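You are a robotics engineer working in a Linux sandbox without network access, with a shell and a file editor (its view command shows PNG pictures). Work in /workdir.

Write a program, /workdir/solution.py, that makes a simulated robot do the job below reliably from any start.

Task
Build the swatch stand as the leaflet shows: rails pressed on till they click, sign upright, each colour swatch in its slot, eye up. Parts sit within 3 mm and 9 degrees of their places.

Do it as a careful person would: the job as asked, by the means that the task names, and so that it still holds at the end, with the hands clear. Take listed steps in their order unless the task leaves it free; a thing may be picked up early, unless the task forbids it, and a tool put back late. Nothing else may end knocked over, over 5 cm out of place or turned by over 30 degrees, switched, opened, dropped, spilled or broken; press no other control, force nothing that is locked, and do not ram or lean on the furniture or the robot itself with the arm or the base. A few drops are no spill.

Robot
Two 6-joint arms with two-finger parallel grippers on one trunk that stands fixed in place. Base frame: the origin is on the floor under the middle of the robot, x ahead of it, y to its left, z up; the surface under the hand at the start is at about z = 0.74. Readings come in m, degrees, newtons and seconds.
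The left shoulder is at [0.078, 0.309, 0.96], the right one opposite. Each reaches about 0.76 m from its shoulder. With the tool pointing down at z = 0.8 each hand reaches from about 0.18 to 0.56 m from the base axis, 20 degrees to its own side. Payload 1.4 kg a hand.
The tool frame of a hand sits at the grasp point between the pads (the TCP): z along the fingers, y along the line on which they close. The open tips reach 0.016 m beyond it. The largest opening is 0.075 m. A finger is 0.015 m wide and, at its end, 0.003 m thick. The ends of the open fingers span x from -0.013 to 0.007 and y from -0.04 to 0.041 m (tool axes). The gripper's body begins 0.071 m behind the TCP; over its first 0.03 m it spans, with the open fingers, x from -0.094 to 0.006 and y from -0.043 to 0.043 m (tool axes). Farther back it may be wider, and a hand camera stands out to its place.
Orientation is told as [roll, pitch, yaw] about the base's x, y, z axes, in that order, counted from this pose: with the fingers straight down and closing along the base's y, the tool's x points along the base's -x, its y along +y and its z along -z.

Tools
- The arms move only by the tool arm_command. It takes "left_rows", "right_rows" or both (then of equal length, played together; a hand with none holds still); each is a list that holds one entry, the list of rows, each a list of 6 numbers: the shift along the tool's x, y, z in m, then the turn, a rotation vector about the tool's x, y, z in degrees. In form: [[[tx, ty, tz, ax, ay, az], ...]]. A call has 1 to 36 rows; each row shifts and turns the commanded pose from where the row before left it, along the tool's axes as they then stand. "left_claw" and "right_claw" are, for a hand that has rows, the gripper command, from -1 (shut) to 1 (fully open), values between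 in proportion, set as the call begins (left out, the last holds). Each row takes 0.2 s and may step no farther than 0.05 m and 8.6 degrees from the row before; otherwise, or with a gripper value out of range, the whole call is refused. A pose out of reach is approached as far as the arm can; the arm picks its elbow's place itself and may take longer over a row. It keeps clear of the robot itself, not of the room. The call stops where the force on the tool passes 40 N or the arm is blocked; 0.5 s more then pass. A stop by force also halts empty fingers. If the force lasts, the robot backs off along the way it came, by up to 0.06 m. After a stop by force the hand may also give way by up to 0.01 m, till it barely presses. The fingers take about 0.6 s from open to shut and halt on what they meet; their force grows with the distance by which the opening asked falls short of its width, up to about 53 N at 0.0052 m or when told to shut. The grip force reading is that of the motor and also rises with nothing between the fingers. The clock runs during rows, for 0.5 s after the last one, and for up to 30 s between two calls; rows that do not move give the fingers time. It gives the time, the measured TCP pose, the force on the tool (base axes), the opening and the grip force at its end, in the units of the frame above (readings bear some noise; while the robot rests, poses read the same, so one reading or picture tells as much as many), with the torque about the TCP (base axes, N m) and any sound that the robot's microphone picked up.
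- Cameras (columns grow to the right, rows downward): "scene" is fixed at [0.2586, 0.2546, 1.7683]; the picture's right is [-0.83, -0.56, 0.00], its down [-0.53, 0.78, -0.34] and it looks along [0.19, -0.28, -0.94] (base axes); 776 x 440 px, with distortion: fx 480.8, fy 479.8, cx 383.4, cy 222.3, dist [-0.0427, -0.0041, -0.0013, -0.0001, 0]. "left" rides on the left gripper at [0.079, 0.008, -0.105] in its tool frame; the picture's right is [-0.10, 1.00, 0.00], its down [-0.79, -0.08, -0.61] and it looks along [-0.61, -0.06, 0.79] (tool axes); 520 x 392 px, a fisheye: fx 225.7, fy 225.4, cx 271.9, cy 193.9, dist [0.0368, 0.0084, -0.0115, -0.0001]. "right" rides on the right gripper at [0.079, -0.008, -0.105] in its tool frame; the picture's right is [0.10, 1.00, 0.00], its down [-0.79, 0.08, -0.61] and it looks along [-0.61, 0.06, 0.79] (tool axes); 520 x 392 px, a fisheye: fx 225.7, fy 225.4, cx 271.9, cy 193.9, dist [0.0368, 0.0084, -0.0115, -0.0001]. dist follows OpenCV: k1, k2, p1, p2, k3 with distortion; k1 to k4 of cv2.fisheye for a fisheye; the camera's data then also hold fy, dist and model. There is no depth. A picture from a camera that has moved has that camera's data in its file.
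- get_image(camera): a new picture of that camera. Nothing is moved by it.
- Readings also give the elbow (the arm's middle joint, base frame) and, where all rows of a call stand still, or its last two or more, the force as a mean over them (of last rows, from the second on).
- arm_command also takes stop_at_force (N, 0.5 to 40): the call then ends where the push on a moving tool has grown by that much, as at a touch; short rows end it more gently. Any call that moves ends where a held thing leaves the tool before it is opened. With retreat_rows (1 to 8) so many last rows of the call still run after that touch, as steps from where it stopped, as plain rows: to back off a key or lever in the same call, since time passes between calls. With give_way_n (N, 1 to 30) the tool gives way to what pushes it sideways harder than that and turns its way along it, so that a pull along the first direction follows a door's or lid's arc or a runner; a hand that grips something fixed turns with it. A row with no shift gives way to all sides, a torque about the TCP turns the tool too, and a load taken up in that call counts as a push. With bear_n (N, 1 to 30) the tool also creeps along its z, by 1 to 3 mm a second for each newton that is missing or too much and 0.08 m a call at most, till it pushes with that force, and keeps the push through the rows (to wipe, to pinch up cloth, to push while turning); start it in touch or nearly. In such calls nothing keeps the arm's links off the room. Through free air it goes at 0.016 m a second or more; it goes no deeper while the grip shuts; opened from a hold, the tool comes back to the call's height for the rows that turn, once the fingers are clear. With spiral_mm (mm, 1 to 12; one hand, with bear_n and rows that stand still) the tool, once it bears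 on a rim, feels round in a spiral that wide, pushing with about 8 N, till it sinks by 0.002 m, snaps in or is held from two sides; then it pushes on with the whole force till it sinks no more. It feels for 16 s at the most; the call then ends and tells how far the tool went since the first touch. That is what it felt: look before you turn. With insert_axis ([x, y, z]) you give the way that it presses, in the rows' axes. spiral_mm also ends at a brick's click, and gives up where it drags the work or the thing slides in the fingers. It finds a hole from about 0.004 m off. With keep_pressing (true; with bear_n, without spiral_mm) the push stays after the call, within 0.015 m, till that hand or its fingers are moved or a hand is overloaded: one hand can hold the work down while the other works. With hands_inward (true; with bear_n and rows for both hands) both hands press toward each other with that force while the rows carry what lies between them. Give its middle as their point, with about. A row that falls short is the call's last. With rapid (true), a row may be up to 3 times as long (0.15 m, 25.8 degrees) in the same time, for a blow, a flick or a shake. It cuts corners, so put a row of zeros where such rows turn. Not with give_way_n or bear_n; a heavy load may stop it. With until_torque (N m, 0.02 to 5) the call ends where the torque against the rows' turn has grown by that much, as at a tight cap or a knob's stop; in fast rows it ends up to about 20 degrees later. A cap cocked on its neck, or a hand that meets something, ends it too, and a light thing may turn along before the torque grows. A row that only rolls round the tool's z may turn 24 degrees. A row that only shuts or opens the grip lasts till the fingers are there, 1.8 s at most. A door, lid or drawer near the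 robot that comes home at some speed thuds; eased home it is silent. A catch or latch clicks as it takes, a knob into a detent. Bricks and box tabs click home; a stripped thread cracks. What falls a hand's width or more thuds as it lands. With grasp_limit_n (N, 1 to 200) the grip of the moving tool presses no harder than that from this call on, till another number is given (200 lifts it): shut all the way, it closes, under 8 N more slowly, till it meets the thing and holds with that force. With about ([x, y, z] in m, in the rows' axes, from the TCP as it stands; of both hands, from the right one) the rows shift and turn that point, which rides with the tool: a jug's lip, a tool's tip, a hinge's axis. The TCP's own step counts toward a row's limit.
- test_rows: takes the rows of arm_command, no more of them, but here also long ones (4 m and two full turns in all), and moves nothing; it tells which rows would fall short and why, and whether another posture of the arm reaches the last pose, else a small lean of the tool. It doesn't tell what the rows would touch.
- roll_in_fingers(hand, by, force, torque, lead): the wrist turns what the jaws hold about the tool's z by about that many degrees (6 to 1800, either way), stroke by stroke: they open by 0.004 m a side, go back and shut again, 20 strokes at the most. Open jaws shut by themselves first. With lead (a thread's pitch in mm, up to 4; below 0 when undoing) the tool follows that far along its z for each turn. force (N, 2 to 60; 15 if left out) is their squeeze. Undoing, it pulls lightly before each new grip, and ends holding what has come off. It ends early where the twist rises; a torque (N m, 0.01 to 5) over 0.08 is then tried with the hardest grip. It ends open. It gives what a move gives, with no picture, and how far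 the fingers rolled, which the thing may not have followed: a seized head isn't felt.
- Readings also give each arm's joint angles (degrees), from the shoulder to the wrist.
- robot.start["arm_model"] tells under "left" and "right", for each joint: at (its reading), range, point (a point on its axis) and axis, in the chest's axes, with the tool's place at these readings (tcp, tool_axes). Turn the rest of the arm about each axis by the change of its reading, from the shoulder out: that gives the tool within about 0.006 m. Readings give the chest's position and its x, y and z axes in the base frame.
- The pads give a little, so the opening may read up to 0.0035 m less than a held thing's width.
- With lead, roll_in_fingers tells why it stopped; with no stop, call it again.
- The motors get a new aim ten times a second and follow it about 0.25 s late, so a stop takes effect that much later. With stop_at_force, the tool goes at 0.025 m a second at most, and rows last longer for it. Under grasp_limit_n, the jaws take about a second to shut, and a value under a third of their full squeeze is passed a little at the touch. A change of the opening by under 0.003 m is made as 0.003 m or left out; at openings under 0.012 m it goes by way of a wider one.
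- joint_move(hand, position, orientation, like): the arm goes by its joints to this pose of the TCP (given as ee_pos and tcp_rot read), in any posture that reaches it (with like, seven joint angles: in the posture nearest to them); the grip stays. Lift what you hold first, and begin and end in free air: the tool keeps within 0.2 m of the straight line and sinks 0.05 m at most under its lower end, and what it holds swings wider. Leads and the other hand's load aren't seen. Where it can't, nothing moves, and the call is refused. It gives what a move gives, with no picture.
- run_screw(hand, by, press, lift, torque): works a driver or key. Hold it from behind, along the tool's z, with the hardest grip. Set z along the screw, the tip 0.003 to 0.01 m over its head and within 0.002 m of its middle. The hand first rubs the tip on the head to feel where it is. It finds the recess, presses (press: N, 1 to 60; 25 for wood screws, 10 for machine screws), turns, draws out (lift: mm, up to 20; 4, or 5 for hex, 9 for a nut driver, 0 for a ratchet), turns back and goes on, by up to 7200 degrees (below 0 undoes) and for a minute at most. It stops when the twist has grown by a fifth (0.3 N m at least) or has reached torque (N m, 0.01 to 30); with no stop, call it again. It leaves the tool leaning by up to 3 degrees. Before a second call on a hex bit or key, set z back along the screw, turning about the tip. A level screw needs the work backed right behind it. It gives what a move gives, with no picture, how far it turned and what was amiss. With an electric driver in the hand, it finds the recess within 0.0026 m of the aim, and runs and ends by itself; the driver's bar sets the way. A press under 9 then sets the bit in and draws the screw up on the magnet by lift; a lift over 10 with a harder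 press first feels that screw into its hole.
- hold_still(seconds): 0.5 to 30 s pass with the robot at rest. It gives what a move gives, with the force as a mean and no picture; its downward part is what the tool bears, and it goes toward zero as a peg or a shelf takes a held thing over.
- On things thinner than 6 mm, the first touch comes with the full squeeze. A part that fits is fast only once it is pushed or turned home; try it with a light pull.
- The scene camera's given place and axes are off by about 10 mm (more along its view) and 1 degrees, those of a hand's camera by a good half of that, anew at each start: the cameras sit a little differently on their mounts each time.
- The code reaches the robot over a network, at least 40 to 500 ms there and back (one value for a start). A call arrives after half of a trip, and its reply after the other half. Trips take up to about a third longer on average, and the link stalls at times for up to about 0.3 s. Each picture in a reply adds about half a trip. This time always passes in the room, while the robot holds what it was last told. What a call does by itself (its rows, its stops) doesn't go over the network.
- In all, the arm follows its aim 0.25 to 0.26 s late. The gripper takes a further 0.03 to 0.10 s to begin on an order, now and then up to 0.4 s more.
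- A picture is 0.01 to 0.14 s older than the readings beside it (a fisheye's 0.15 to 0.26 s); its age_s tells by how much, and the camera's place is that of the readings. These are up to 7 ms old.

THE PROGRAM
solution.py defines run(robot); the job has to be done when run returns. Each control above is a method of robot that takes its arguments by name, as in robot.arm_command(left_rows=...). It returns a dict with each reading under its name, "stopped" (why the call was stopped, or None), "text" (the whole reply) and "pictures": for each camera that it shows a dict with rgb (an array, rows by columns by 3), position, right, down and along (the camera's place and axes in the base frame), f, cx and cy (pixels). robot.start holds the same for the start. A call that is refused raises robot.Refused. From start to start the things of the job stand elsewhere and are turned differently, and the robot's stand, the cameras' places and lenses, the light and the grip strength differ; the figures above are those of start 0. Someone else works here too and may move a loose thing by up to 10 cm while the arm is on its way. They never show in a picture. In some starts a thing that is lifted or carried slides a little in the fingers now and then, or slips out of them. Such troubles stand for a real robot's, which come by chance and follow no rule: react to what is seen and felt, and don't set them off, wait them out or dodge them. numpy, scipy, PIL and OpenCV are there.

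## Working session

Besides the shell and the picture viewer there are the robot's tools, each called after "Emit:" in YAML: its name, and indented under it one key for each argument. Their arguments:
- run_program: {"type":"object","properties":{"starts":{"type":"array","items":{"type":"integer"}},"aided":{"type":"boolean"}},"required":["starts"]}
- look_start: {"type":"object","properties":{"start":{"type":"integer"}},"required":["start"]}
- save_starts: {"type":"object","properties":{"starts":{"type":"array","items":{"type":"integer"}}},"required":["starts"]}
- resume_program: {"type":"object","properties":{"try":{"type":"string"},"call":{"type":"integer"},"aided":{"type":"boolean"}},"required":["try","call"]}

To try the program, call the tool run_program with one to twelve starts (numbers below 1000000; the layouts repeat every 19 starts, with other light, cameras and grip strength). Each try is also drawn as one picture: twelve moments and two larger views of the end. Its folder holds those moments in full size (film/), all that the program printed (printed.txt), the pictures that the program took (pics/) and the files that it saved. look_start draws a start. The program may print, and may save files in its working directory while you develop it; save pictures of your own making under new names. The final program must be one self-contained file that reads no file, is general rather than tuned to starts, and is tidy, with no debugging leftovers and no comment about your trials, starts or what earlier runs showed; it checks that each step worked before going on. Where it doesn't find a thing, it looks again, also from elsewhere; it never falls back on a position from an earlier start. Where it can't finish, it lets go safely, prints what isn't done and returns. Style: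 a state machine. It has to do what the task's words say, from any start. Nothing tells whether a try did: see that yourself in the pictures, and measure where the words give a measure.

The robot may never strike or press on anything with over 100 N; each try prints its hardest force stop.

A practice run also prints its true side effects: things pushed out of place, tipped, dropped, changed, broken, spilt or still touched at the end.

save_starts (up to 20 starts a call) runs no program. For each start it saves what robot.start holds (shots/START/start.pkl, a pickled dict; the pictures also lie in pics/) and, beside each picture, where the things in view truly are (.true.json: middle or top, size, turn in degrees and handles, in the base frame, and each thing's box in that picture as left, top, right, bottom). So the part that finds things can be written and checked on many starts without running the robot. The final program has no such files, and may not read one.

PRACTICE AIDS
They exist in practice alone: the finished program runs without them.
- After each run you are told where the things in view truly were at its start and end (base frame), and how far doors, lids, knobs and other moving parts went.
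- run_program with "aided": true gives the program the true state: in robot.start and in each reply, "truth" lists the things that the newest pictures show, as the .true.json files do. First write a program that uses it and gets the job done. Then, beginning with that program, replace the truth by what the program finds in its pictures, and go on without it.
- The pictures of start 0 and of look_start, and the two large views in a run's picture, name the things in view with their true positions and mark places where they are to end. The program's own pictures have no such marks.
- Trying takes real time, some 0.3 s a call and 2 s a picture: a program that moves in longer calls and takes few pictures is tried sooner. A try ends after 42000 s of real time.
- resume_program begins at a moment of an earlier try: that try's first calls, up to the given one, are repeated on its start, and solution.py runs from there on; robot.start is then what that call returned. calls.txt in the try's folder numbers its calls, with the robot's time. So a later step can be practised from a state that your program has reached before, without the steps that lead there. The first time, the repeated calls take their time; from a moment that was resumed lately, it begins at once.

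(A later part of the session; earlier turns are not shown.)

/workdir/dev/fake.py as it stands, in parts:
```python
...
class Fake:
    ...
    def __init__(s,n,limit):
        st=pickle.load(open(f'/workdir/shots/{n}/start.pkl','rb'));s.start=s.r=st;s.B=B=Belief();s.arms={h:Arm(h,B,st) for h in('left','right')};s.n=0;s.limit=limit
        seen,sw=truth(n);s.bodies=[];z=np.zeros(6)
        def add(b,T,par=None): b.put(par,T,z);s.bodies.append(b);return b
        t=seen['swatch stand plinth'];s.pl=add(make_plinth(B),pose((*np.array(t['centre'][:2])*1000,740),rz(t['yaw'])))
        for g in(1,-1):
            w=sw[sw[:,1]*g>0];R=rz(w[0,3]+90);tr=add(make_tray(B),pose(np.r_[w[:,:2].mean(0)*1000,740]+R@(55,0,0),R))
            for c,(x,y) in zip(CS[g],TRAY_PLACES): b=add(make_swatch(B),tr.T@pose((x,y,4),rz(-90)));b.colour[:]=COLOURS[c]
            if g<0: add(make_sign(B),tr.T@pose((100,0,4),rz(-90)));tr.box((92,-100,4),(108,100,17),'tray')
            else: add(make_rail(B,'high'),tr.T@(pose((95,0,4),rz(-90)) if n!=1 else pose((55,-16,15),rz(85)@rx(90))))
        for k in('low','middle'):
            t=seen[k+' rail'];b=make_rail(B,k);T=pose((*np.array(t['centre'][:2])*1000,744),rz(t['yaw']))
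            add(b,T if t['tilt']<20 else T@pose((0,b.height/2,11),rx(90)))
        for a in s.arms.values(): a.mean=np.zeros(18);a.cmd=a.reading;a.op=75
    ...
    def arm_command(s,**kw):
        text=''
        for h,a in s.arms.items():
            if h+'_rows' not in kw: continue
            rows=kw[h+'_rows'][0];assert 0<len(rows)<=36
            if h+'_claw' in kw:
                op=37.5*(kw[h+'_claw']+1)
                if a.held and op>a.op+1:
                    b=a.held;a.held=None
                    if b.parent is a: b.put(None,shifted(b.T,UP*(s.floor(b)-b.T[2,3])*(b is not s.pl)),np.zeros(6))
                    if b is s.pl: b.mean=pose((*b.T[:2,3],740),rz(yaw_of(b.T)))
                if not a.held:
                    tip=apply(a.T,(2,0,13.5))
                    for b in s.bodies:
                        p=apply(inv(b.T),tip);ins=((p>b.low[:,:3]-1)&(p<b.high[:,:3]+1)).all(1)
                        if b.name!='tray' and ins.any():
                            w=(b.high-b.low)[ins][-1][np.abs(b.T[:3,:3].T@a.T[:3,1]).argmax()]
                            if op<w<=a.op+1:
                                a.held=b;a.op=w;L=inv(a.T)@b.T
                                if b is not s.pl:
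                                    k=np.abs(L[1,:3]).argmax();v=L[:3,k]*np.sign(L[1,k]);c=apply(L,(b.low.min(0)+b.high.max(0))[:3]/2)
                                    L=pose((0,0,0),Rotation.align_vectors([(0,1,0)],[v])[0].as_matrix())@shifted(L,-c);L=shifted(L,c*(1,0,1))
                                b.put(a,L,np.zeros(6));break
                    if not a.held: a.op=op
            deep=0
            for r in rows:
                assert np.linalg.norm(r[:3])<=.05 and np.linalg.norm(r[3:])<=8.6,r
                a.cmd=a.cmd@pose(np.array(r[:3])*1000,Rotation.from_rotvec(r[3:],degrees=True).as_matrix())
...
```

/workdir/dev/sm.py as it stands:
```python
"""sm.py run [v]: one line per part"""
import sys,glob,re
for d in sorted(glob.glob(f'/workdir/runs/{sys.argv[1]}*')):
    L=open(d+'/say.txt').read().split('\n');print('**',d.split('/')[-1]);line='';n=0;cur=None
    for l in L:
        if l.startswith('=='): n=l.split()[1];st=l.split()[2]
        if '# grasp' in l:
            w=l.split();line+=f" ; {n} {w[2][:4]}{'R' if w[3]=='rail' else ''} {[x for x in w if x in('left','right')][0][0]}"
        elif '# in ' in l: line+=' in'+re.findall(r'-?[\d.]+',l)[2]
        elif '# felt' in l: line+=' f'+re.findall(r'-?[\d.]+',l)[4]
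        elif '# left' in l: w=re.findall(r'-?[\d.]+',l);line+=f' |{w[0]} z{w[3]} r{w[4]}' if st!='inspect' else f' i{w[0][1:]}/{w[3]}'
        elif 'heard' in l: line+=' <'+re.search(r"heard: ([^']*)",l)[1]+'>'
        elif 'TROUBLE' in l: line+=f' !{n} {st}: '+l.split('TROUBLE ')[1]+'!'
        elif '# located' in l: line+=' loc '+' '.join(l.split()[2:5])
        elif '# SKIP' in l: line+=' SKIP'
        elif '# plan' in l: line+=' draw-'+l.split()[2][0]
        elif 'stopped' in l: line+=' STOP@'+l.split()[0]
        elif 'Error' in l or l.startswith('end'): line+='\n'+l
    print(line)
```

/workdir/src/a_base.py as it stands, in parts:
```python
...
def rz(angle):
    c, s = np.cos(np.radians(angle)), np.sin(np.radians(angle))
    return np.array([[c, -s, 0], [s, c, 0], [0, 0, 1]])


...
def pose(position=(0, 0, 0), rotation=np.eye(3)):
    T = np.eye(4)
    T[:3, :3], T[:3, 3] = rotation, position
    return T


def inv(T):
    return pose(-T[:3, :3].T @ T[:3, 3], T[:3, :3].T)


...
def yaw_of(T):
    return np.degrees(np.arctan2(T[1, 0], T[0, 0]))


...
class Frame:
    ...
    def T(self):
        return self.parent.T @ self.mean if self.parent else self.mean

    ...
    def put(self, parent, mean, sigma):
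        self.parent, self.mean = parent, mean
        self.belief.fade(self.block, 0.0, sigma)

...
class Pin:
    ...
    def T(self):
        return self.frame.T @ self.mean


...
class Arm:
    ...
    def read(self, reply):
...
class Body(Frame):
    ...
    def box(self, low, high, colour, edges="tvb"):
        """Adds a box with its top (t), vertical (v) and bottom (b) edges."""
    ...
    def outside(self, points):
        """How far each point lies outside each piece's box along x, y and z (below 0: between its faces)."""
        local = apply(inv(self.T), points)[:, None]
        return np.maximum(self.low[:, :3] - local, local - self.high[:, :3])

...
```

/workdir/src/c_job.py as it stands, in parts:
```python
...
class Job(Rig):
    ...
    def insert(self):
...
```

```bash
cd /workdir; python3 - <<'E'
f='dev/fake.py';s=open(f).read()
s=s.replace("                    if b is s.pl: b.mean=pose((*b.T[:2,3],740),rz(yaw_of(b.T)))","""                    if b.name in('plinth','tray'): b.mean=pose((*b.T[:2,3],740),rz(yaw_of(b.T)))
                    elif b.kind=='rail' and abs(b.T[2,3]-753.4)<.1 and b.parent is None: b.fixed=1""")
s=s.replace("(b is not s.pl))","(b.name not in('plinth','tray')))")
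s=s.replace("for b in s.bodies:\n                        p=","for b in sorted(s.bodies,key=lambda b:b.name=='tray'):\n                        p=")
s=s.replace("if b.name!='tray' and ins.any():","if ins.any():")
s=s.replace("""                                a.held=b;a.op=w;L=inv(a.T)@b.T
                                if b is not s.pl:""","""                                if getattr(b,'fixed',0): b=s.pl
                                a.held=b;a.op=w;L=inv(a.T)@b.T
                                if b.name in('plinth','tray'):
                                    for c in s.bodies:
                                        if c is not b and not c.parent and (b.outside(c.T[None,:3,3])[0,0,:2]<0).all(): c.put(b,inv(b.T)@c.T,np.zeros(6))
                                else:""")
s=s.replace("tr.box((92,-100,4),(108,100,17),'tray')","tr.box((93,-95,4),(107,95,16),'tray')")
open(f,'w').write(s)
E
cat > solution.py <<'E'
import sys;sys.path.insert(0,'/workdir/dev')
from devw import run
E
(timeout 560 python3 dev/fake.py 4 900 & timeout 560 python3 dev/fake.py 13 900; wait) 2>&1 | tail; python3 dev/sm.py fake_start4;python3 dev/sm.py fake_start13
```

```text
The stand is built.
calls 516
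The stand is built.
calls 526
** fake_start4
 draw-p ; 44 lowR l in-0.1 <snap> |0.94 z-0.4 r0.1 ; 69 middR r in0. <snap> |0.89 z-0.6 r0.1 ; 108 highR l in-0.2 <snap> |0.96 z-0.2 r0.2 ; 134 whit r in-0.4 |0.77 z1. r0.1 ; 159 grey l in-0.2 |0.89 z-0.2 r-0.2 ; 184 brow r in-0. |0.91 z-0.7 r0.4 ; 210 blac r in-0.3 |0.92 z-1.4 r-0.7 ; 239 gree r in-0.3 |0.89 z0.3 r-0.1 ; 265 teal l in-0.2 |0.91 z0.3 r-0.6 ; 290 blue l in-0. |0.91 z0. r-0.4 ; 315 purp l in0. |0.91 z-0.5 r1.1 ; 340 red r in-0.6 |0.91 z1.8 r-0.4 ; 368 oran l in-0.3 |0.91 z0.3 r-0.4 ; 395 yell l in-0.1 |0.91 z0.1 r-0.2 ; 420 pink r in-0.1 |0.87 z-0.5 r0.5 draw-t ; 459 sign r in-0.5 |0.97 z0.3 r0.6 draw-t i.84/-0.3 i.9/0.6 i.9/1.5 i.85/-1.2 i.9/0.4 i.91/0.4 i.97/0.4 i.89/-0.5 i.91/0.1 i.9/0.2 i.92/-1.4 i.9/-0.5 i.87/-0.6
end 526 t 525.0 cpu 149.84 plinth [331.5  35.8 740.1] -179.97
** fake_start13
 draw-p ; 42 lowR l in-0.4 <snap> |0.93 z-0.7 r0. ; 71 middR r in0.1 <snap> |0.95 z0.5 r-0. ; 98 highR l in-0.2 <snap> |0.94 z-0.6 r0.2 ; 126 whit r in-0.4 |0.77 z0.8 r-0.9 ; 151 grey l in-0.4 |0.84 z0. r-0.4 ; 178 brow r in-0. |0.88 z-0.9 r0.2 ; 204 blac r in-0. |0.91 z-1.3 r0.5 ; 231 gree r in-0.3 |0.89 z0.9 r-1.1 ; 257 teal l in-0.3 |0.9 z0.5 r-0.2 ; 282 blue l in-0.3 |0.91 z-0.3 r-0.1 ; 309 purp l in-0.1 |0.9 z-0.8 r1.2 ; 334 red r in-0.2 |0.9 z1.3 r-1.1 ; 360 oran l in-0.3 |0.91 z0.6 r1.1 ; 385 yell l in-0.1 |0.9 z0. r0.9 ; 410 pink r in-0.1 |0.88 z-0.5 r-0.3 draw-t ; 449 sign r in-0.5 |0.97 z0.1 r0.5 draw-t i.7/0.8 i.89/1. i.9/1.3 i.85/-1.3 i.9/0.5 i.91/0.5 i.97/0.2 i.88/-0.6 i.91/-0.2 i.9/0. i.92/-1.6 i.91/-0.7 i.89/-0.2
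end 516 t 515.0 cpu 148.33 plinth [332.4  34.9 740.1] 179.95
```

```bash
cd /workdir; sed -i 's/^SKIP=3/SKIP=2/' dev/devw.py; df -h /workdir | tail -1
```

```text
/dev/vda        252G  4.3G   77G   6% /
```

Emit:
run_program:
  starts: [100,101,102,103,104,105,106,107]

```text
start 100: the program ran to its end; ended at 1007 s after 569 calls; force stops 0; side effects: none; picture: runs/021_start100/film.png
truly, at the start (base frame, m): swatch stand plinth middle [0.537, 0.028, 0.753], turned 101.0 degrees; colour swatch middle [0.435, -0.325, 0.769], turned -90.0 degrees; colour swatch middle [0.502, 0.432, 0.769], turned -89.0 degrees; colour swatch middle [0.504, 0.292, 0.769], turned -89.0 degrees; colour swatch middle [0.495, -0.185, 0.769], turned -90.0 degrees; colour swatch middle [0.435, -0.185, 0.769], turned -90.0 degrees; colour swatch middle [0.503, 0.362, 0.769], turned -89.0 degrees; colour swatch middle [0.443, 0.361, 0.769], turned -89.0 degrees; colour swatch middle [0.442, 0.431, 0.769], turned -89.0 degrees; colour swatch middle [0.495, -0.255, 0.769], turned -90.0 degrees; colour swatch middle [0.444, 0.291, 0.769], turned -89.0 degrees; colour swatch middle [0.435, -0.255, 0.769], turned -90.0 degrees; colour swatch middle [0.495, -0.325, 0.769], turned -90.0 degrees; header sign middle [0.62, -0.255, 0.808], turned -90.0 degrees; low rail middle [0.563, 0.363, 0.752], turned -89.0 degrees; middle rail middle [0.555, -0.255, 0.76], turned -90.0 degrees
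truly, at the end (base frame, m): swatch stand plinth middle [0.35, 0.017, 0.753], turned -180.0 degrees; colour swatch middle [0.409, 0.08, 0.784], turned 0.0 degrees; colour swatch middle [0.37, 0.079, 0.784], turned -180.0 degrees; colour swatch middle [0.329, 0.079, 0.784], turned -1.0 degrees; colour swatch middle [0.289, 0.079, 0.784], turned -179.0 degrees; colour swatch middle [0.41, 0.032, 0.8], turned -180.0 degrees; colour swatch middle [0.37, 0.031, 0.8], turned 179.0 degrees; colour swatch middle [0.33, 0.031, 0.8], turned 180.0 degrees; colour swatch middle [0.29, 0.031, 0.8], turned -180.0 degrees; colour swatch middle [0.411, -0.019, 0.816], turned -180.0 degrees; colour swatch middle [0.37, -0.017, 0.816], turned 1.0 degrees; colour swatch middle [0.33, -0.015, 0.816], turned -180.0 degrees; colour swatch middle [0.29, -0.017, 0.816], turned 1.0 degrees; header sign middle [0.351, -0.064, 0.817], turned -180.0 degrees; low rail middle [0.35, 0.079, 0.761], turned -180.0 degrees; middle rail middle [0.35, 0.031, 0.769], turned -180.0 degrees
The stand is built.

start 101: the program ran to its end; ended at 1221 s after 518 calls; force stops 0; side effects: sw black is still touched; picture: runs/021_start101/film.png
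truly, at the start (base frame, m): swatch stand plinth middle [0.466, 0.036, 0.753], turned -174.0 degrees; colour swatch middle [0.438, -0.326, 0.769], turned -93.0 degrees; colour swatch middle [0.495, 0.425, 0.769], turned -90.0 degrees; colour swatch middle [0.495, 0.285, 0.769], turned -90.0 degrees; colour swatch middle [0.507, -0.19, 0.769], turned -93.0 degrees; colour swatch middle [0.447, -0.186, 0.769], turned -93.0 degrees; colour swatch middle [0.495, 0.355, 0.769], turned -90.0 degrees; colour swatch middle [0.435, 0.355, 0.769], turned -90.0 degrees; colour swatch middle [0.435, 0.425, 0.769], turned -90.0 degrees; colour swatch middle [0.502, -0.26, 0.769], turned -93.0 degrees; colour swatch middle [0.435, 0.285, 0.769], turned -90.0 degrees; colour swatch middle [0.442, -0.256, 0.769], turned -93.0 degrees; colour swatch middle [0.498, -0.33, 0.769], turned -93.0 degrees; header sign middle [0.627, -0.267, 0.808], turned -93.0 degrees; low rail middle [0.555, 0.355, 0.752], turned -90.0 degrees; middle rail middle [0.562, -0.263, 0.76], turned -93.0 degrees
truly, at the end (base frame, m): swatch stand plinth middle [0.351, 0.008, 0.753], turned -179.0 degrees; colour swatch middle [0.438, -0.326, 0.769], turned -93.0 degrees; colour swatch middle [0.495, 0.425, 0.769], turned -90.0 degrees; colour swatch middle [0.496, 0.285, 0.769], turned -90.0 degrees; colour swatch middle [0.506, -0.19, 0.769], turned -93.0 degrees; colour swatch middle [0.446, -0.186, 0.769], turned -93.0 degrees; colour swatch middle [0.495, 0.355, 0.769], turned -90.0 degrees; colour swatch middle [0.435, 0.355, 0.769], turned -90.0 degrees; colour swatch middle [0.435, 0.425, 0.769], turned -90.0 degrees; colour swatch middle [0.418, -0.024, 0.813], turned -179.0 degrees; colour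 swatch middle [0.371, -0.027, 0.816], turned -179.0 degrees; colour swatch middle [0.325, -0.029, 0.814], turned -28.0 degrees; colour swatch middle [0.332, -0.345, 0.908], turned -1.0 degrees; header sign middle [0.627, -0.267, 0.808], turned -93.0 degrees; low rail middle [0.351, 0.07, 0.761], turned -179.0 degrees; middle rail middle [0.351, 0.022, 0.769], turned -180.0 degrees
Not done: black swatch, green swatch, teal swatch, blue swatch, purple swatch, red swatch, orange swatch, yellow swatch, pink swatch, sign

start 102: the program ran to its end; ended at 1238 s after 570 calls; force stops 0; side effects: none; picture: runs/021_start102/film.png
truly, at the start (base frame, m): swatch stand plinth middle [0.542, 0.029, 0.753], turned -104.0 degrees; colour swatch middle [0.485, -0.325, 0.769], turned -90.0 degrees; colour swatch middle [0.545, 0.405, 0.769], turned -87.0 degrees; colour swatch middle [0.553, 0.265, 0.769], turned -87.0 degrees; colour swatch middle [0.545, -0.185, 0.769], turned -90.0 degrees; colour swatch middle [0.485, -0.185, 0.769], turned -90.0 degrees; colour swatch middle [0.549, 0.335, 0.769], turned -87.0 degrees; colour swatch middle [0.489, 0.331, 0.769], turned -87.0 degrees; colour swatch middle [0.485, 0.401, 0.769], turned -87.0 degrees; colour swatch middle [0.545, -0.255, 0.769], turned -90.0 degrees; colour swatch middle [0.494, 0.261, 0.769], turned -87.0 degrees; colour swatch middle [0.485, -0.255, 0.769], turned -90.0 degrees; colour swatch middle [0.545, -0.325, 0.769], turned -90.0 degrees; header sign middle [0.67, -0.255, 0.808], turned -90.0 degrees; low rail middle [0.609, 0.339, 0.752], turned -87.0 degrees; middle rail middle [0.605, -0.255, 0.76], turned -90.0 degrees
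truly, at the end (base frame, m): swatch stand plinth middle [0.349, -0.004, 0.753], turned -179.0 degrees; colour swatch middle [0.408, 0.059, 0.784], turned 1.0 degrees; colour swatch middle [0.369, 0.059, 0.784], turned -179.0 degrees; colour swatch middle [0.328, 0.057, 0.784], turned 1.0 degrees; colour swatch middle [0.288, 0.057, 0.784], turned -179.0 degrees; colour swatch middle [0.409, 0.011, 0.8], turned -180.0 degrees; colour swatch middle [0.37, 0.01, 0.8], turned 0.0 degrees; colour swatch middle [0.33, 0.009, 0.8], turned 1.0 degrees; colour swatch middle [0.289, 0.009, 0.8], turned -179.0 degrees; colour swatch middle [0.41, -0.037, 0.816], turned -179.0 degrees; colour swatch middle [0.37, -0.038, 0.816], turned 1.0 degrees; colour swatch middle [0.33, -0.039, 0.816], turned -179.0 degrees; colour swatch middle [0.29, -0.04, 0.816], turned 1.0 degrees; header sign middle [0.351, -0.082, 0.817], turned -179.0 degrees; low rail middle [0.348, 0.058, 0.761], turned -179.0 degrees; middle rail middle [0.349, 0.01, 0.769], turned -179.0 degrees
The stand is built.

start 103: the program ran to its end; ended at 1276 s after 641 calls; force stops 0; side effects: none; picture: runs/021_start103/film.png
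truly, at the start (base frame, m): swatch stand plinth middle [0.547, 0.051, 0.753], turned -179.0 degrees; colour swatch middle [0.485, -0.325, 0.769], turned -90.0 degrees; colour swatch middle [0.551, 0.41, 0.769], turned -93.0 degrees; colour swatch middle [0.545, 0.27, 0.769], turned -93.0 degrees; colour swatch middle [0.545, -0.185, 0.769], turned -90.0 degrees; colour swatch middle [0.485, -0.185, 0.769], turned -90.0 degrees; colour swatch middle [0.548, 0.34, 0.769], turned -93.0 degrees; colour swatch middle [0.488, 0.343, 0.769], turned -93.0 degrees; colour swatch middle [0.491, 0.413, 0.769], turned -93.0 degrees; colour swatch middle [0.545, -0.255, 0.769], turned -90.0 degrees; colour swatch middle [0.485, 0.273, 0.769], turned -93.0 degrees; colour swatch middle [0.485, -0.255, 0.769], turned -90.0 degrees; colour swatch middle [0.545, -0.325, 0.769], turned -90.0 degrees; header sign middle [0.67, -0.255, 0.808], turned -90.0 degrees; low rail middle [0.608, 0.337, 0.752], turned -93.0 degrees; middle rail middle [0.578, -0.245, 0.755], turned 88.0 degrees
truly, at the end (base frame, m): swatch stand plinth middle [0.351, -0.009, 0.753], turned 180.0 degrees; colour swatch middle [0.411, 0.054, 0.784], turned 0.0 degrees; colour swatch middle [0.372, 0.054, 0.784], turned 179.0 degrees; colour swatch middle [0.332, 0.054, 0.784], turned -1.0 degrees; colour swatch middle [0.291, 0.054, 0.784], turned -179.0 degrees; colour swatch middle [0.412, 0.005, 0.8], turned 179.0 degrees; colour swatch middle [0.371, 0.007, 0.8], turned 180.0 degrees; colour swatch middle [0.331, 0.006, 0.8], turned 179.0 degrees; colour swatch middle [0.292, 0.006, 0.8], turned 179.0 degrees; colour swatch middle [0.411, -0.043, 0.816], turned -180.0 degrees; colour swatch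 middle [0.371, -0.043, 0.816], turned -1.0 degrees; colour swatch middle [0.331, -0.042, 0.816], turned 179.0 degrees; colour swatch middle [0.291, -0.042, 0.816], turned 0.0 degrees; header sign middle [0.351, -0.087, 0.817], turned 180.0 degrees; low rail middle [0.352, 0.053, 0.761], turned 180.0 degrees; middle rail middle [0.351, 0.005, 0.769], turned 180.0 degrees
The stand is built.

start 104: the program ran to its end; ended at 1024 s after 547 calls; force stops 0; side effects: none; picture: runs/021_start104/film.png
truly, at the start (base frame, m): swatch stand plinth middle [0.545, -0.062, 0.753], turned -175.0 degrees; colour swatch middle [0.485, -0.425, 0.769], turned -90.0 degrees; colour swatch middle [0.548, 0.303, 0.769], turned -86.0 degrees; colour swatch middle [0.557, 0.164, 0.769], turned -86.0 degrees; colour swatch middle [0.545, -0.285, 0.769], turned -90.0 degrees; colour swatch middle [0.485, -0.285, 0.769], turned -90.0 degrees; colour swatch middle [0.552, 0.234, 0.769], turned -86.0 degrees; colour swatch middle [0.493, 0.23, 0.769], turned -86.0 degrees; colour swatch middle [0.488, 0.3, 0.769], turned -86.0 degrees; colour swatch middle [0.545, -0.355, 0.769], turned -90.0 degrees; colour swatch middle [0.497, 0.16, 0.769], turned -86.0 degrees; colour swatch middle [0.485, -0.355, 0.769], turned -90.0 degrees; colour swatch middle [0.545, -0.425, 0.769], turned -90.0 degrees; header sign middle [0.67, -0.355, 0.808], turned -90.0 degrees; low rail middle [0.605, 0.23, 0.752], turned 99.0 degrees; middle rail middle [0.605, -0.355, 0.76], turned -90.0 degrees
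truly, at the end (base frame, m): swatch stand plinth middle [0.372, -0.028, 0.753], turned 176.0 degrees; colour swatch middle [0.437, 0.032, 0.784], turned -4.0 degrees; colour swatch middle [0.397, 0.033, 0.784], turned -5.0 degrees; colour swatch middle [0.356, 0.035, 0.784], turned -5.0 degrees; colour swatch middle [0.316, 0.038, 0.784], turned 176.0 degrees; colour swatch middle [0.433, -0.018, 0.8], turned 175.0 degrees; colour swatch middle [0.393, -0.015, 0.8], turned -5.0 degrees; colour swatch middle [0.353, -0.012, 0.8], turned -5.0 degrees; colour swatch middle [0.313, -0.009, 0.8], turned -4.0 degrees; colour swatch middle [0.429, -0.067, 0.816], turned -4.0 degrees; colour swatch middle [0.389, -0.063, 0.816], turned -4.0 degrees; colour swatch middle [0.349, -0.06, 0.816], turned -5.0 degrees; colour swatch middle [0.31, -0.057, 0.816], turned -4.0 degrees; header sign middle [0.366, -0.105, 0.817], turned 176.0 degrees; low rail middle [0.377, 0.034, 0.761], turned 176.0 degrees; middle rail middle [0.373, -0.014, 0.769], turned -5.0 degrees
The stand is built.

start 105: the program ran to its end; ended at 2390 s after 918 calls; force stops 0; side effects: sw sign is still touched; picture: runs/021_start105/film.png
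truly, at the start (base frame, m): swatch stand plinth middle [0.488, 0.06, 0.753], turned 24.0 degrees; colour swatch middle [0.435, -0.325, 0.769], turned -90.0 degrees; colour swatch middle [0.495, 0.425, 0.769], turned -90.0 degrees; colour swatch middle [0.495, 0.285, 0.769], turned -90.0 degrees; colour swatch middle [0.495, -0.185, 0.769], turned -90.0 degrees; colour swatch middle [0.435, -0.185, 0.769], turned -90.0 degrees; colour swatch middle [0.495, 0.355, 0.769], turned -90.0 degrees; colour swatch middle [0.435, 0.355, 0.769], turned -90.0 degrees; colour swatch middle [0.435, 0.425, 0.769], turned -90.0 degrees; colour swatch middle [0.495, -0.255, 0.769], turned -90.0 degrees; colour swatch middle [0.435, 0.285, 0.769], turned -90.0 degrees; colour swatch middle [0.435, -0.255, 0.769], turned -90.0 degrees; colour swatch middle [0.495, -0.325, 0.769], turned -90.0 degrees; header sign middle [0.62, -0.255, 0.808], turned -90.0 degrees; low rail middle [0.555, 0.355, 0.752], turned -90.0 degrees; middle rail middle [0.555, -0.255, 0.76], turned -90.0 degrees
truly, at the end (base frame, m): swatch stand plinth middle [0.346, 0.026, 0.753], turned 179.0 degrees; colour swatch middle [0.407, 0.087, 0.784], turned -1.0 degrees; colour swatch middle [0.367, 0.088, 0.784], turned 179.0 degrees; colour swatch middle [0.327, 0.089, 0.784], turned -1.0 degrees; colour swatch middle [0.287, 0.09, 0.784], turned 177.0 degrees; colour swatch middle [0.406, 0.039, 0.8], turned 178.0 degrees; colour swatch middle [0.366, 0.04, 0.8], turned 178.0 degrees; colour swatch middle [0.327, 0.041, 0.8], turned 178.0 degrees; colour swatch middle [0.286, 0.042, 0.8], turned 179.0 degrees; colour swatch middle [0.491, -0.049, 0.742], turned 8.0 degrees; colour swatch middle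 [0.411, -0.009, 0.813], turned -1.0 degrees; colour swatch middle [0.325, -0.007, 0.816], turned 178.0 degrees; colour swatch middle [0.285, -0.004, 0.816], turned -1.0 degrees; header sign middle [0.351, -0.334, 0.927], turned -177.0 degrees; low rail middle [0.348, 0.088, 0.761], turned 179.0 degrees; middle rail middle [0.346, 0.04, 0.769], turned 178.0 degrees
Not done: sign

start 106: the program ran to its end; ended at 515 s after 140 calls; force stops 0; side effects: none; picture: runs/021_start106/film.png
truly, at the start (base frame, m): swatch stand plinth middle [0.47, 0.087, 0.753], turned 171.0 degrees; colour swatch middle [0.435, -0.325, 0.769], turned -90.0 degrees; colour swatch middle [0.495, 0.425, 0.769], turned -90.0 degrees; colour swatch middle [0.495, 0.285, 0.769], turned -90.0 degrees; colour swatch middle [0.495, -0.185, 0.769], turned -90.0 degrees; colour swatch middle [0.435, -0.185, 0.769], turned -90.0 degrees; colour swatch middle [0.495, 0.355, 0.769], turned -90.0 degrees; colour swatch middle [0.435, 0.355, 0.769], turned -90.0 degrees; colour swatch middle [0.435, 0.425, 0.769], turned -90.0 degrees; colour swatch middle [0.495, -0.255, 0.769], turned -90.0 degrees; colour swatch middle [0.435, 0.285, 0.769], turned -90.0 degrees; colour swatch middle [0.435, -0.255, 0.769], turned -90.0 degrees; colour swatch middle [0.495, -0.325, 0.769], turned -90.0 degrees; header sign middle [0.62, -0.255, 0.808], turned -90.0 degrees; low rail middle [0.563, 0.358, 0.752], turned 83.0 degrees; middle rail middle [0.532, -0.276, 0.755], turned -94.0 degrees
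truly, at the end (base frame, m): swatch stand plinth middle [0.362, 0.002, 0.753], turned -179.0 degrees; colour swatch middle [0.435, -0.325, 0.769], turned -90.0 degrees; colour swatch middle [0.495, 0.425, 0.769], turned -90.0 degrees; colour swatch middle [0.495, 0.285, 0.769], turned -90.0 degrees; colour swatch middle [0.495, -0.185, 0.769], turned -90.0 degrees; colour swatch middle [0.435, -0.185, 0.769], turned -90.0 degrees; colour swatch middle [0.495, 0.355, 0.769], turned -90.0 degrees; colour swatch middle [0.435, 0.355, 0.769], turned -90.0 degrees; colour swatch middle [0.435, 0.425, 0.769], turned -90.0 degrees; colour swatch middle [0.495, -0.255, 0.769], turned -90.0 degrees; colour swatch middle [0.435, 0.285, 0.769], turned -90.0 degrees; colour swatch middle [0.435, -0.255, 0.769], turned -90.0 degrees; colour swatch middle [0.495, -0.325, 0.769], turned -90.0 degrees; header sign middle [0.62, -0.255, 0.808], turned -90.0 degrees; low rail middle [0.361, 0.064, 0.761], turned 1.0 degrees; middle rail middle [0.532, -0.276, 0.755], turned -94.0 degrees
Not done: middle rail, high rail, white swatch, grey swatch, brown swatch, black swatch, green swatch, teal swatch, blue swatch, purple swatch, red swatch, orange swatch, yellow swatch, pink swatch, sign

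start 107: the program ran to its end; ended at 1248 s after 583 calls; force stops 0; side effects: none; picture: runs/021_start107/film.png
truly, at the start (base frame, m): swatch stand plinth middle [0.521, -0.056, 0.753], turned -30.0 degrees; colour swatch middle [0.485, -0.425, 0.769], turned -90.0 degrees; colour swatch middle [0.545, 0.325, 0.769], turned -90.0 degrees; colour swatch middle [0.545, 0.185, 0.769], turned -90.0 degrees; colour swatch middle [0.545, -0.285, 0.769], turned -90.0 degrees; colour swatch middle [0.485, -0.285, 0.769], turned -90.0 degrees; colour swatch middle [0.545, 0.255, 0.769], turned -90.0 degrees; colour swatch middle [0.485, 0.255, 0.769], turned -90.0 degrees; colour swatch middle [0.485, 0.325, 0.769], turned -90.0 degrees; colour swatch middle [0.545, -0.355, 0.769], turned -90.0 degrees; colour swatch middle [0.485, 0.185, 0.769], turned -90.0 degrees; colour swatch middle [0.485, -0.355, 0.769], turned -90.0 degrees; colour swatch middle [0.545, -0.425, 0.769], turned -90.0 degrees; header sign middle [0.67, -0.355, 0.808], turned -90.0 degrees; low rail middle [0.605, 0.255, 0.752], turned -90.0 degrees; middle rail middle [0.613, -0.364, 0.755], turned 73.0 degrees
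truly, at the end (base frame, m): swatch stand plinth middle [0.355, -0.025, 0.753], turned 178.0 degrees; colour swatch middle [0.417, 0.035, 0.784], turned -2.0 degrees; colour swatch middle [0.377, 0.036, 0.784], turned 178.0 degrees; colour swatch middle [0.337, 0.037, 0.784], turned -2.0 degrees; colour swatch middle [0.297, 0.038, 0.784], turned 178.0 degrees; colour swatch middle [0.416, -0.013, 0.8], turned 178.0 degrees; colour swatch middle [0.376, -0.012, 0.8], turned -2.0 degrees; colour swatch middle [0.336, -0.011, 0.8], turned -2.0 degrees; colour swatch middle [0.296, -0.01, 0.8], turned 178.0 degrees; colour swatch middle [0.414, -0.061, 0.816], turned -1.0 degrees; colour swatch middle [0.374, -0.059, 0.816], turned -1.0 degrees; colour swatch middle [0.335, -0.058, 0.816], turned -2.0 degrees; colour swatch middle [0.294, -0.058, 0.816], turned -2.0 degrees; header sign middle [0.354, -0.103, 0.817], turned 178.0 degrees; low rail middle [0.357, 0.037, 0.761], turned -1.0 degrees; middle rail middle [0.356, -0.011, 0.769], turned 178.0 degrees
The stand is built.
```

```bash
cd /workdir; python3 dev/sm.py 021
```

```text
** 021_start100
 draw-p ; 43 lowR l in2.5 <snap> |0.9 z1.3 r0.1 ; 70 middR r in3.2 f2.7 <snap> |0.84 z0.8 r0.2 ; 98 highR l !117 insert: the high rail cannot be brought over its seat! in2.4 <snap> |0.86 z0.2 r-0.2 ; 142 whit r in1.5 |0.91 z-0.1 r-5.9 ; 171 grey l in8.6 f1. |0.77 z0.1 r-0.6 ; 200 brow r in1.1 |0.86 z-1.6 r4.7 ; 226 blac r in1.8 |0.86 z-1.2 r-0.6 ; 254 gree r in7.6 f0.4 |0.89 z-1.9 r-3.2 ; 282 teal l in6.8 f-0.4 |0.89 z-1.5 r-3.7 ; 310 blue l in2. |0.9 z-0.5 r-2.1 ; 339 purp l in0.5 |0.89 z-0.4 r-1.6 ; 364 red r in6.2 f-0.3 |0.9 z-1.4 r-4.1 ; 393 oran l in0.9 |0.88 z-0.5 r-2.6 ; 418 yell l in0.5 |0.87 z-0.9 r-3.3 ; 443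 pink r in2.2 |0.83 z-0.3 r-2.1 draw-t ; 486 sign r !505 insert: the sign cannot be brought over its seat! in1.5 |0.9 z-1.3 r-5. draw-t i.88/-0.1 i.9/-1.4 i.88/-1.3 i.85/-1.5 i.88/-1.4 i.89/-0.5 i.89/-1.5 i.87/-1.8 i.89/-0.5 i.87/-0.9 i.91/-1.6 i.87/-0.4 i.81/-0.4
end 569 t 1007.1 cpu 89.66 plinth [337.7  13.  741. ] 178.82
** 021_start101
 draw-p ; 45 lowR l in0.6 <snap> |0.72 z1.1 r-0.2 ; 74 middR r in2.6 <snap> |0.86 z0.6 r-0.2 ; 105 highR l in12.3 f12.2 f12.2 f12.1 f12.1 f12.1 f12. f12. f12. f11.9 !130 feel: the high rail does not go in! draw-p in8.7 f3.3 f1. <snap> |0.64 z0.1 r-0.3 ; 176 whit r in7.2 f7. f7.1 f7.4 f7.4 f7.6 f7.4 f7.4 f7.5 f8. !196 feel: the white swatch does not go in! in3.2 |0.0 z-0. r0. !222 check: the white swatch is not in its place! SKIP ; 226 grey l in13.7 f13.8 f14. f14. f14. f14. f14. f14. f14. f14. !249 feel: the grey swatch does not go in! in8.8 f8.8 f8.8 f8.8 f8.1 f8.2 f8.2 f8.2 f3.6 |0.0 z-0. r0. !284 check: the grey swatch is not in its place! SKIP ; 288 brow r in9.9 f0.7 |0.84 z-1.4 r-0. ; 318 blac r in9.7 f9.5 f9.6 f9.8 f9.8 f9.9 f9.8 f9.7 f9.9 f9.9 !339 feel: the black swatch does not go in! in10.1 f9.7 f9.7 f9.9 f9.7 f9.9 f10.1 f9.8 f9.9 f9.8 !363 feel: the black swatch does not go in! in9.6 f9.1 f8.9 f9.3 f9.1 f9.5 f9.3 f9.3 f9.5 f9.6 !387 feel: the black swatch does not go in! in9.1 f9.2 f8.9 f8.9 f9.3 f9.5 f9.2 f9.3 f9. f9.4 !411 feel: the black swatch does not go in! in8.7 f8.3 f8.6 f8.8 f9.1 f9.1 f9. f8.9 f8.7 f9. !433 feel: the black swatch does not go in! in9.1 f9. f8.9 f9.2 f9.1 f9. f8.8 f8.9 f8.8 f9. !457 feel: the black swatch does not go in! !476 insert: the black swatch cannot be brought over its seat! !490 insert: the black swatch cannot be brought over its seat! in8.1 f7.8 f8.1 f7.8 f7.9 f8. f7.8 f7.7 f7.7 f8.1 !507 feel: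 the black swatch does not go in!
end 518 t 1221.3 cpu 81.86 plinth [340.8  16.4 741. ] -178.57
** 021_start102
 draw-p draw-p ; 58 lowR l in9.1 f9.3 f9.3 f9.3 f9.3 f3.2 f2.2 <snap> |0.88 z1.3 r0.1 ; 94 middR r in3. <snap> |0.86 z0.8 r0.2 ; 123 highR l in9.8 f9.6 f4.1 f3. <snap> |0.86 z0.2 r-0.1 ; 157 whit r in-0. |0.87 z-0.5 r-1.6 ; 185 grey l in7.4 f-0.5 |0.74 z0. r-0.1 ; 216 brow r in7.5 f0.5 |0.9 z-1.2 r-1.2 ; 243 blac r in8.2 f1.3 |0.89 z-1.6 r-3.5 ; 271 gree r in7. f-0.4 |0.85 z-1.7 r-3.4 ; 300 teal l in0.5 |0.86 z-1.1 r-3.7 ; 327 blue l in1.1 |0.9 z-0.5 r-2.5 ; 353 purp l in7.8 f1.6 |0.88 z-0.5 r-2.2 ; 381 red r in1.1 |0.9 z-1.5 r-4.3 ; 408 oran l in0.4 |0.87 z-0.9 r-0.8 ; 435 yell l in8.9 f2.5 |0.84 z-1. r-1. ; 464 pink r in7.2 f0. |0.83 z-0.2 r-0.8 draw-t ; 505 sign r in0.9 |0.91 z-1.1 r-1.3 draw-t i.78/-0.3 i.89/-2. i.89/-1. i.68/-1.5 i.87/-1.2 i.87/-0.9 i.89/-1.7 i.88/-2.1 i.9/-0.5 i.84/-0.6 i.9/-1.9 i.87/-0.2 i.8/-0.3
end 570 t 1237.7 cpu 93.85 plinth [346.2   0.3 741.1] -178.32
** 021_start103
 draw-p ; 44 lowR l in2.3 <snap> |0.91 z1.2 r0. ; 70 middR r ; 94 middR r in3.6 f2.9 <snap> |0.91 z0.6 r0.1 ; 143 highR l in9.2 f2.9 <snap> |0.89 z0.1 r-0.1 ; 172 whit r in7.6 f0.2 |0.87 z-0.6 r-1.9 ; 200 grey l in2.3 |0.71 z-0.1 r-0.6 ; 227 brow r in8. f0.8 |0.88 z-1.9 r-0.7 ; 255 blac r in8.7 f2.9 |0.9 z-1.4 r-1.6 ; 283 gree r in1. |0.87 z-1.5 r-2.1 ; 313 teal l in7.5 f0.5 |0.83 z-1.6 r1.2 ; 340 blue l in1.8 |0.9 z-0.7 r-2.5 ; 367 purp l in1.8 |0.88 z-0.3 r-1.5 ; 396 red r in7.3 f0.3 |0.87 z-1.4 r-3.8 ; 427 oran l in0.2 |0.87 z-0.7 r-2.1 ; 453 yell l in0. |0.85 z-0.8 r-2.9 ; 479 pink r in0.5 |0.82 z-0.2 r-1.1 draw-t ; 521 sign r in11.3 f11.8 f11.7 f11.5 f11.5 f10.9 f10.8 f10.4 f10. f10.3 !544 feel: the sign does not go in! in14. f14.1 f12.9 f12.4 f12. f11.9 f12.1 f11.1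 f11.9 f12.4 !568 feel: the sign does not go in! in0.3 |0.93 z-1.1 r-1.2 draw-t i.73/-0.7 i.88/-1.5 i.88/-0.9 i.79/-1.7 i.77/-1.2 i.86/-0.5 i.89/-1.5 i.88/-1.5 i.89/-0.7 i.85/-0.8 i.9/-1.5 i.87/-0.2 i.82/-0.2
end 641 t 1275.4 cpu 94.82 plinth [345.5  -2.2 741.4] -179.48
** 021_start104
 draw-p ; 43 lowR l in3.3 f2.7 <snap> |0.88 z1.3 r0.4 ; 72 middR r in2.7 <snap> |0.82 z0.8 r0.5 ; 103 highR l in9.8 f10. f9.8 f10.1 f7.8 f3.2 f2.7 <snap> |0.85 z0.2 r-0. ; 140 whit r in0.7 |0.89 z-0.4 r-2.7 ; 165 grey l in1.7 |0.82 z-0.4 r-1. ; 194 brow r in8.2 f0.5 |0.86 z-1.2 r-0.7 ; 220 blac r in0.5 |0.87 z-1.5 r-1.6 ; 246 gree r in6.3 f-1.2 |0.9 z-2.2 r-3.2 ; 274 teal l in0.5 |0.89 z-1.9 r-3. ; 300 blue l in2.1 |0.89 z-1.1 r-2.6 ; 328 purp l in4.6 f0.4 |0.88 z-0.7 r-2.2 ; 355 red r in2.6 |0.89 z-2.6 r-0.8 ; 380 oran l in0.1 |0.9 z-0.7 r-2.5 ; 406 yell l in2.2 |0.89 z-0.9 r-3.3 ; 432 pink r in0.6 |0.82 z-0.5 r-2.5 draw-t ; 473 sign r in0.3 |0.87 z-1.6 r-1.5 draw-t i.87/-0.3 i.89/-2. i.89/-2.8 i.53/-2. i.88/-1.9 i.9/-0.7 i.91/-1.9 i.82/-1.6 i.89/-0.9 i.89/-0.9 i.91/-1.7 i.86/-0.5 i.82/-0.5
end 547 t 1024.0 cpu 101.36 plinth [365.  -29.1 741.2] 174.29
** 021_start105
 draw-p draw-p ; 57 lowR l in2.1 <snap> |0.52 z1.2 r-0.2 ; 83 middR r in2.5 <snap> |0.45 z0.5 r0.1 ; 112 highR l !112 pick: the high rail is not where it was! loc high rail 0.82 ; 123 highR l in4.4 f4.4 f4.4 f3.4 f3. <snap> |0.44 z0.3 r-0.3 ; 158 whit l in0.3 |0.85 z-1.7 r-3. ; 183 grey r in0.6 |0.0 z-0. r0. !210 check: the grey swatch is not in its place! loc grey swatch 0.0 loc grey swatch 0.0 loc grey swatch 0.0 loc grey swatch 0.0 loc grey swatch 0.0 loc grey swatch 0.0 loc grey swatch 0.0 !214 search: the grey swatch is not to be seen! SKIP ; 267 brow r in4.6 f-3.8 |0.88 z-1.8 r-2. ; 294 blac r in-1.2 |0.7 z-1.5 r2.9 ; 322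 gree r in-0. |0.86 z-2. r-3.7 ; 350 teal l in1.1 |0.89 z-1.4 r-1.3 ; 378 blue l in2.1 |0.89 z-1.1 r-2. ; 405 purp l in0.2 |0.87 z-0.9 r-1.7 ; 431 red r in2. |0.86 z-0.7 r-1.7 ; 458 oran l in0.6 |0.0 z0. r0. !484 check: the orange swatch is not in its place! loc orange swatch 0.0 loc orange swatch 0.0 loc orange swatch 0.0 loc orange swatch 0.0 loc orange swatch 0.0 loc orange swatch 0.0 loc orange swatch 0.0 !488 search: the orange swatch is not to be seen! SKIP ; 539 yell l in0.1 |0.0 z0. r0. !563 check: the yellow swatch is not in its place! loc yellow swatch 0.0 loc yellow swatch 0.0 loc yellow swatch 0.0 loc yellow swatch 0.0 loc yellow swatch 0.0 loc yellow swatch 0.0 loc yellow swatch 0.0 !567 search: the yellow swatch is not to be seen! SKIP ; 618 pink r in1.7 |0.0 z0. r0. !643 check: the pink swatch is not in its place! loc pink swatch 0.0 loc pink swatch 0.0 loc pink swatch 0.0 loc pink swatch 0.0 loc pink swatch 0.0 loc pink swatch 0.0 loc pink swatch 0.0 !647 search: the pink swatch is not to be seen! SKIP draw-t ; 711 sign r !729 insert: the sign cannot be brought over its seat! in17.1 f17.6 f17.9 f17.4 f17.5 f17.5 f17.8 f17.4 f17.8 f17.6 !748 feel: the sign does not go in! in17.5 f17.7 f17.5 f17.9 f18. f17.8 f17.5 f17.9 f17.7 f17.6 !770 feel: the sign does not go in! in17.6 f18. f17.8 f17.8 f17.5 f17.4 f17.7 f17.6 f17.7 f17.3 !792 feel: the sign does not go in! in17.4 f17.6 f17.4 f17.7 f17.3 f17.3 f17.4 f17.6 f17.4 f17.2 !815 feel: the sign does not go in! in17. f17. f16.9 f16.8 f16.8 f16.9 f16.8 f16.8 f16.6 f16.6 !839 feel: the sign does not go in! in16.6 f17.3 f16.9 f17. f17.1 f16.9 f17. f17.1 f16.9 f16.7 !863 feel: the sign does not go in! in16.8 f16.5 f16.7 f16.7 f16.8 f16.5 f16.6 f15.9 f15.4 f15.2 !885 feel: the sign does not go in! in15.9 f16.4 f15.6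 f15.4 f14.6 f13.8 f14.1 f14.1 f14.1 f13.7 !907 feel: the sign does not go in!
end 918 t 2389.8 cpu 170.03 plinth [341.6  14.  741. ] 176.8
** 021_start106
 draw-p ; 44 lowR l in8.8 f7.6 f3.8 f2. <snap> |0.6 z1.3 r0. !73 pick: there is no way to take the middle rail! loc middle rail 0.84 !83 pick: there is no way to take the middle rail! loc middle rail 0.84 !91 pick: there is no way to take the middle rail! loc middle rail 0.86 !99 pick: there is no way to take the middle rail! loc middle rail 0.85 !107 pick: there is no way to take the middle rail! loc middle rail 0.79 !115 pick: there is no way to take the middle rail! loc middle rail 0.77 !123 pick: there is no way to take the middle rail! loc middle rail 0.78 !131 pick: there is no way to take the middle rail! loc middle rail 0.77 !139 pick: there is no way to take the middle rail!
end 140 t 514.7 cpu 192.61 plinth [349.5   2.3 739.8] -179.52
** 021_start107
 draw-p draw-p ; 57 lowR l in9.5 f5.7 f2.4 <snap> |0.89 z1.3 r0.1 ; 89 middR r in3.6 f2.2 <snap> |0.85 z0.8 r0.2 ; 133 highR l in3.1 f2.4 <snap> |0.88 z0.2 r-0.2 ; 165 whit r in7.7 f-0.2 |0.89 z-0.8 r-3. ; 194 grey l in0.6 |0.8 z-0.2 r-0.2 ; 219 brow r in0.5 |0.88 z-1.5 r0.3 ; 246 blac r in8.4 f1.2 |0.9 z-1.6 r-2.2 ; 274 gree r in2.5 |0.9 z-1.8 r-3.8 ; 303 teal l in2. |0.89 z-1.4 r-3.4 ; 328 blue l in7.6 f0.9 |0.91 z-0.9 r-2.8 ; 359 purp l in8. f0.8 |0.88 z-0.6 r-2.5 ; 388 red r in9.3 f0.3 |0.9 z-1.7 r-4.7 ; 416 oran l in0. |0.88 z-0.9 r-2.9 ; 442 yell l in1.1 |0.87 z-1. r-3.3 ; 469 pink r in7.7 f0.3 |0.85 z-1.2 r-2.4 draw-t ; 513 sign r in1.1 |0.91 z-1.5 r-1.6 draw-t i.86/-0.9 i.9/-2.2 i.9/-1.3 i.65/-1.6 i.87/-1.4 i.89/-1. i.92/-1.7 i.87/-1.6 i.9/-0.7 i.89/-1.5 i.9/-1.7 i.86/-0.5 i.85/-0.6
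end 583 t 1248.1 cpu 97.16 plinth [350.1 -19.8 741.4] 178.25
```

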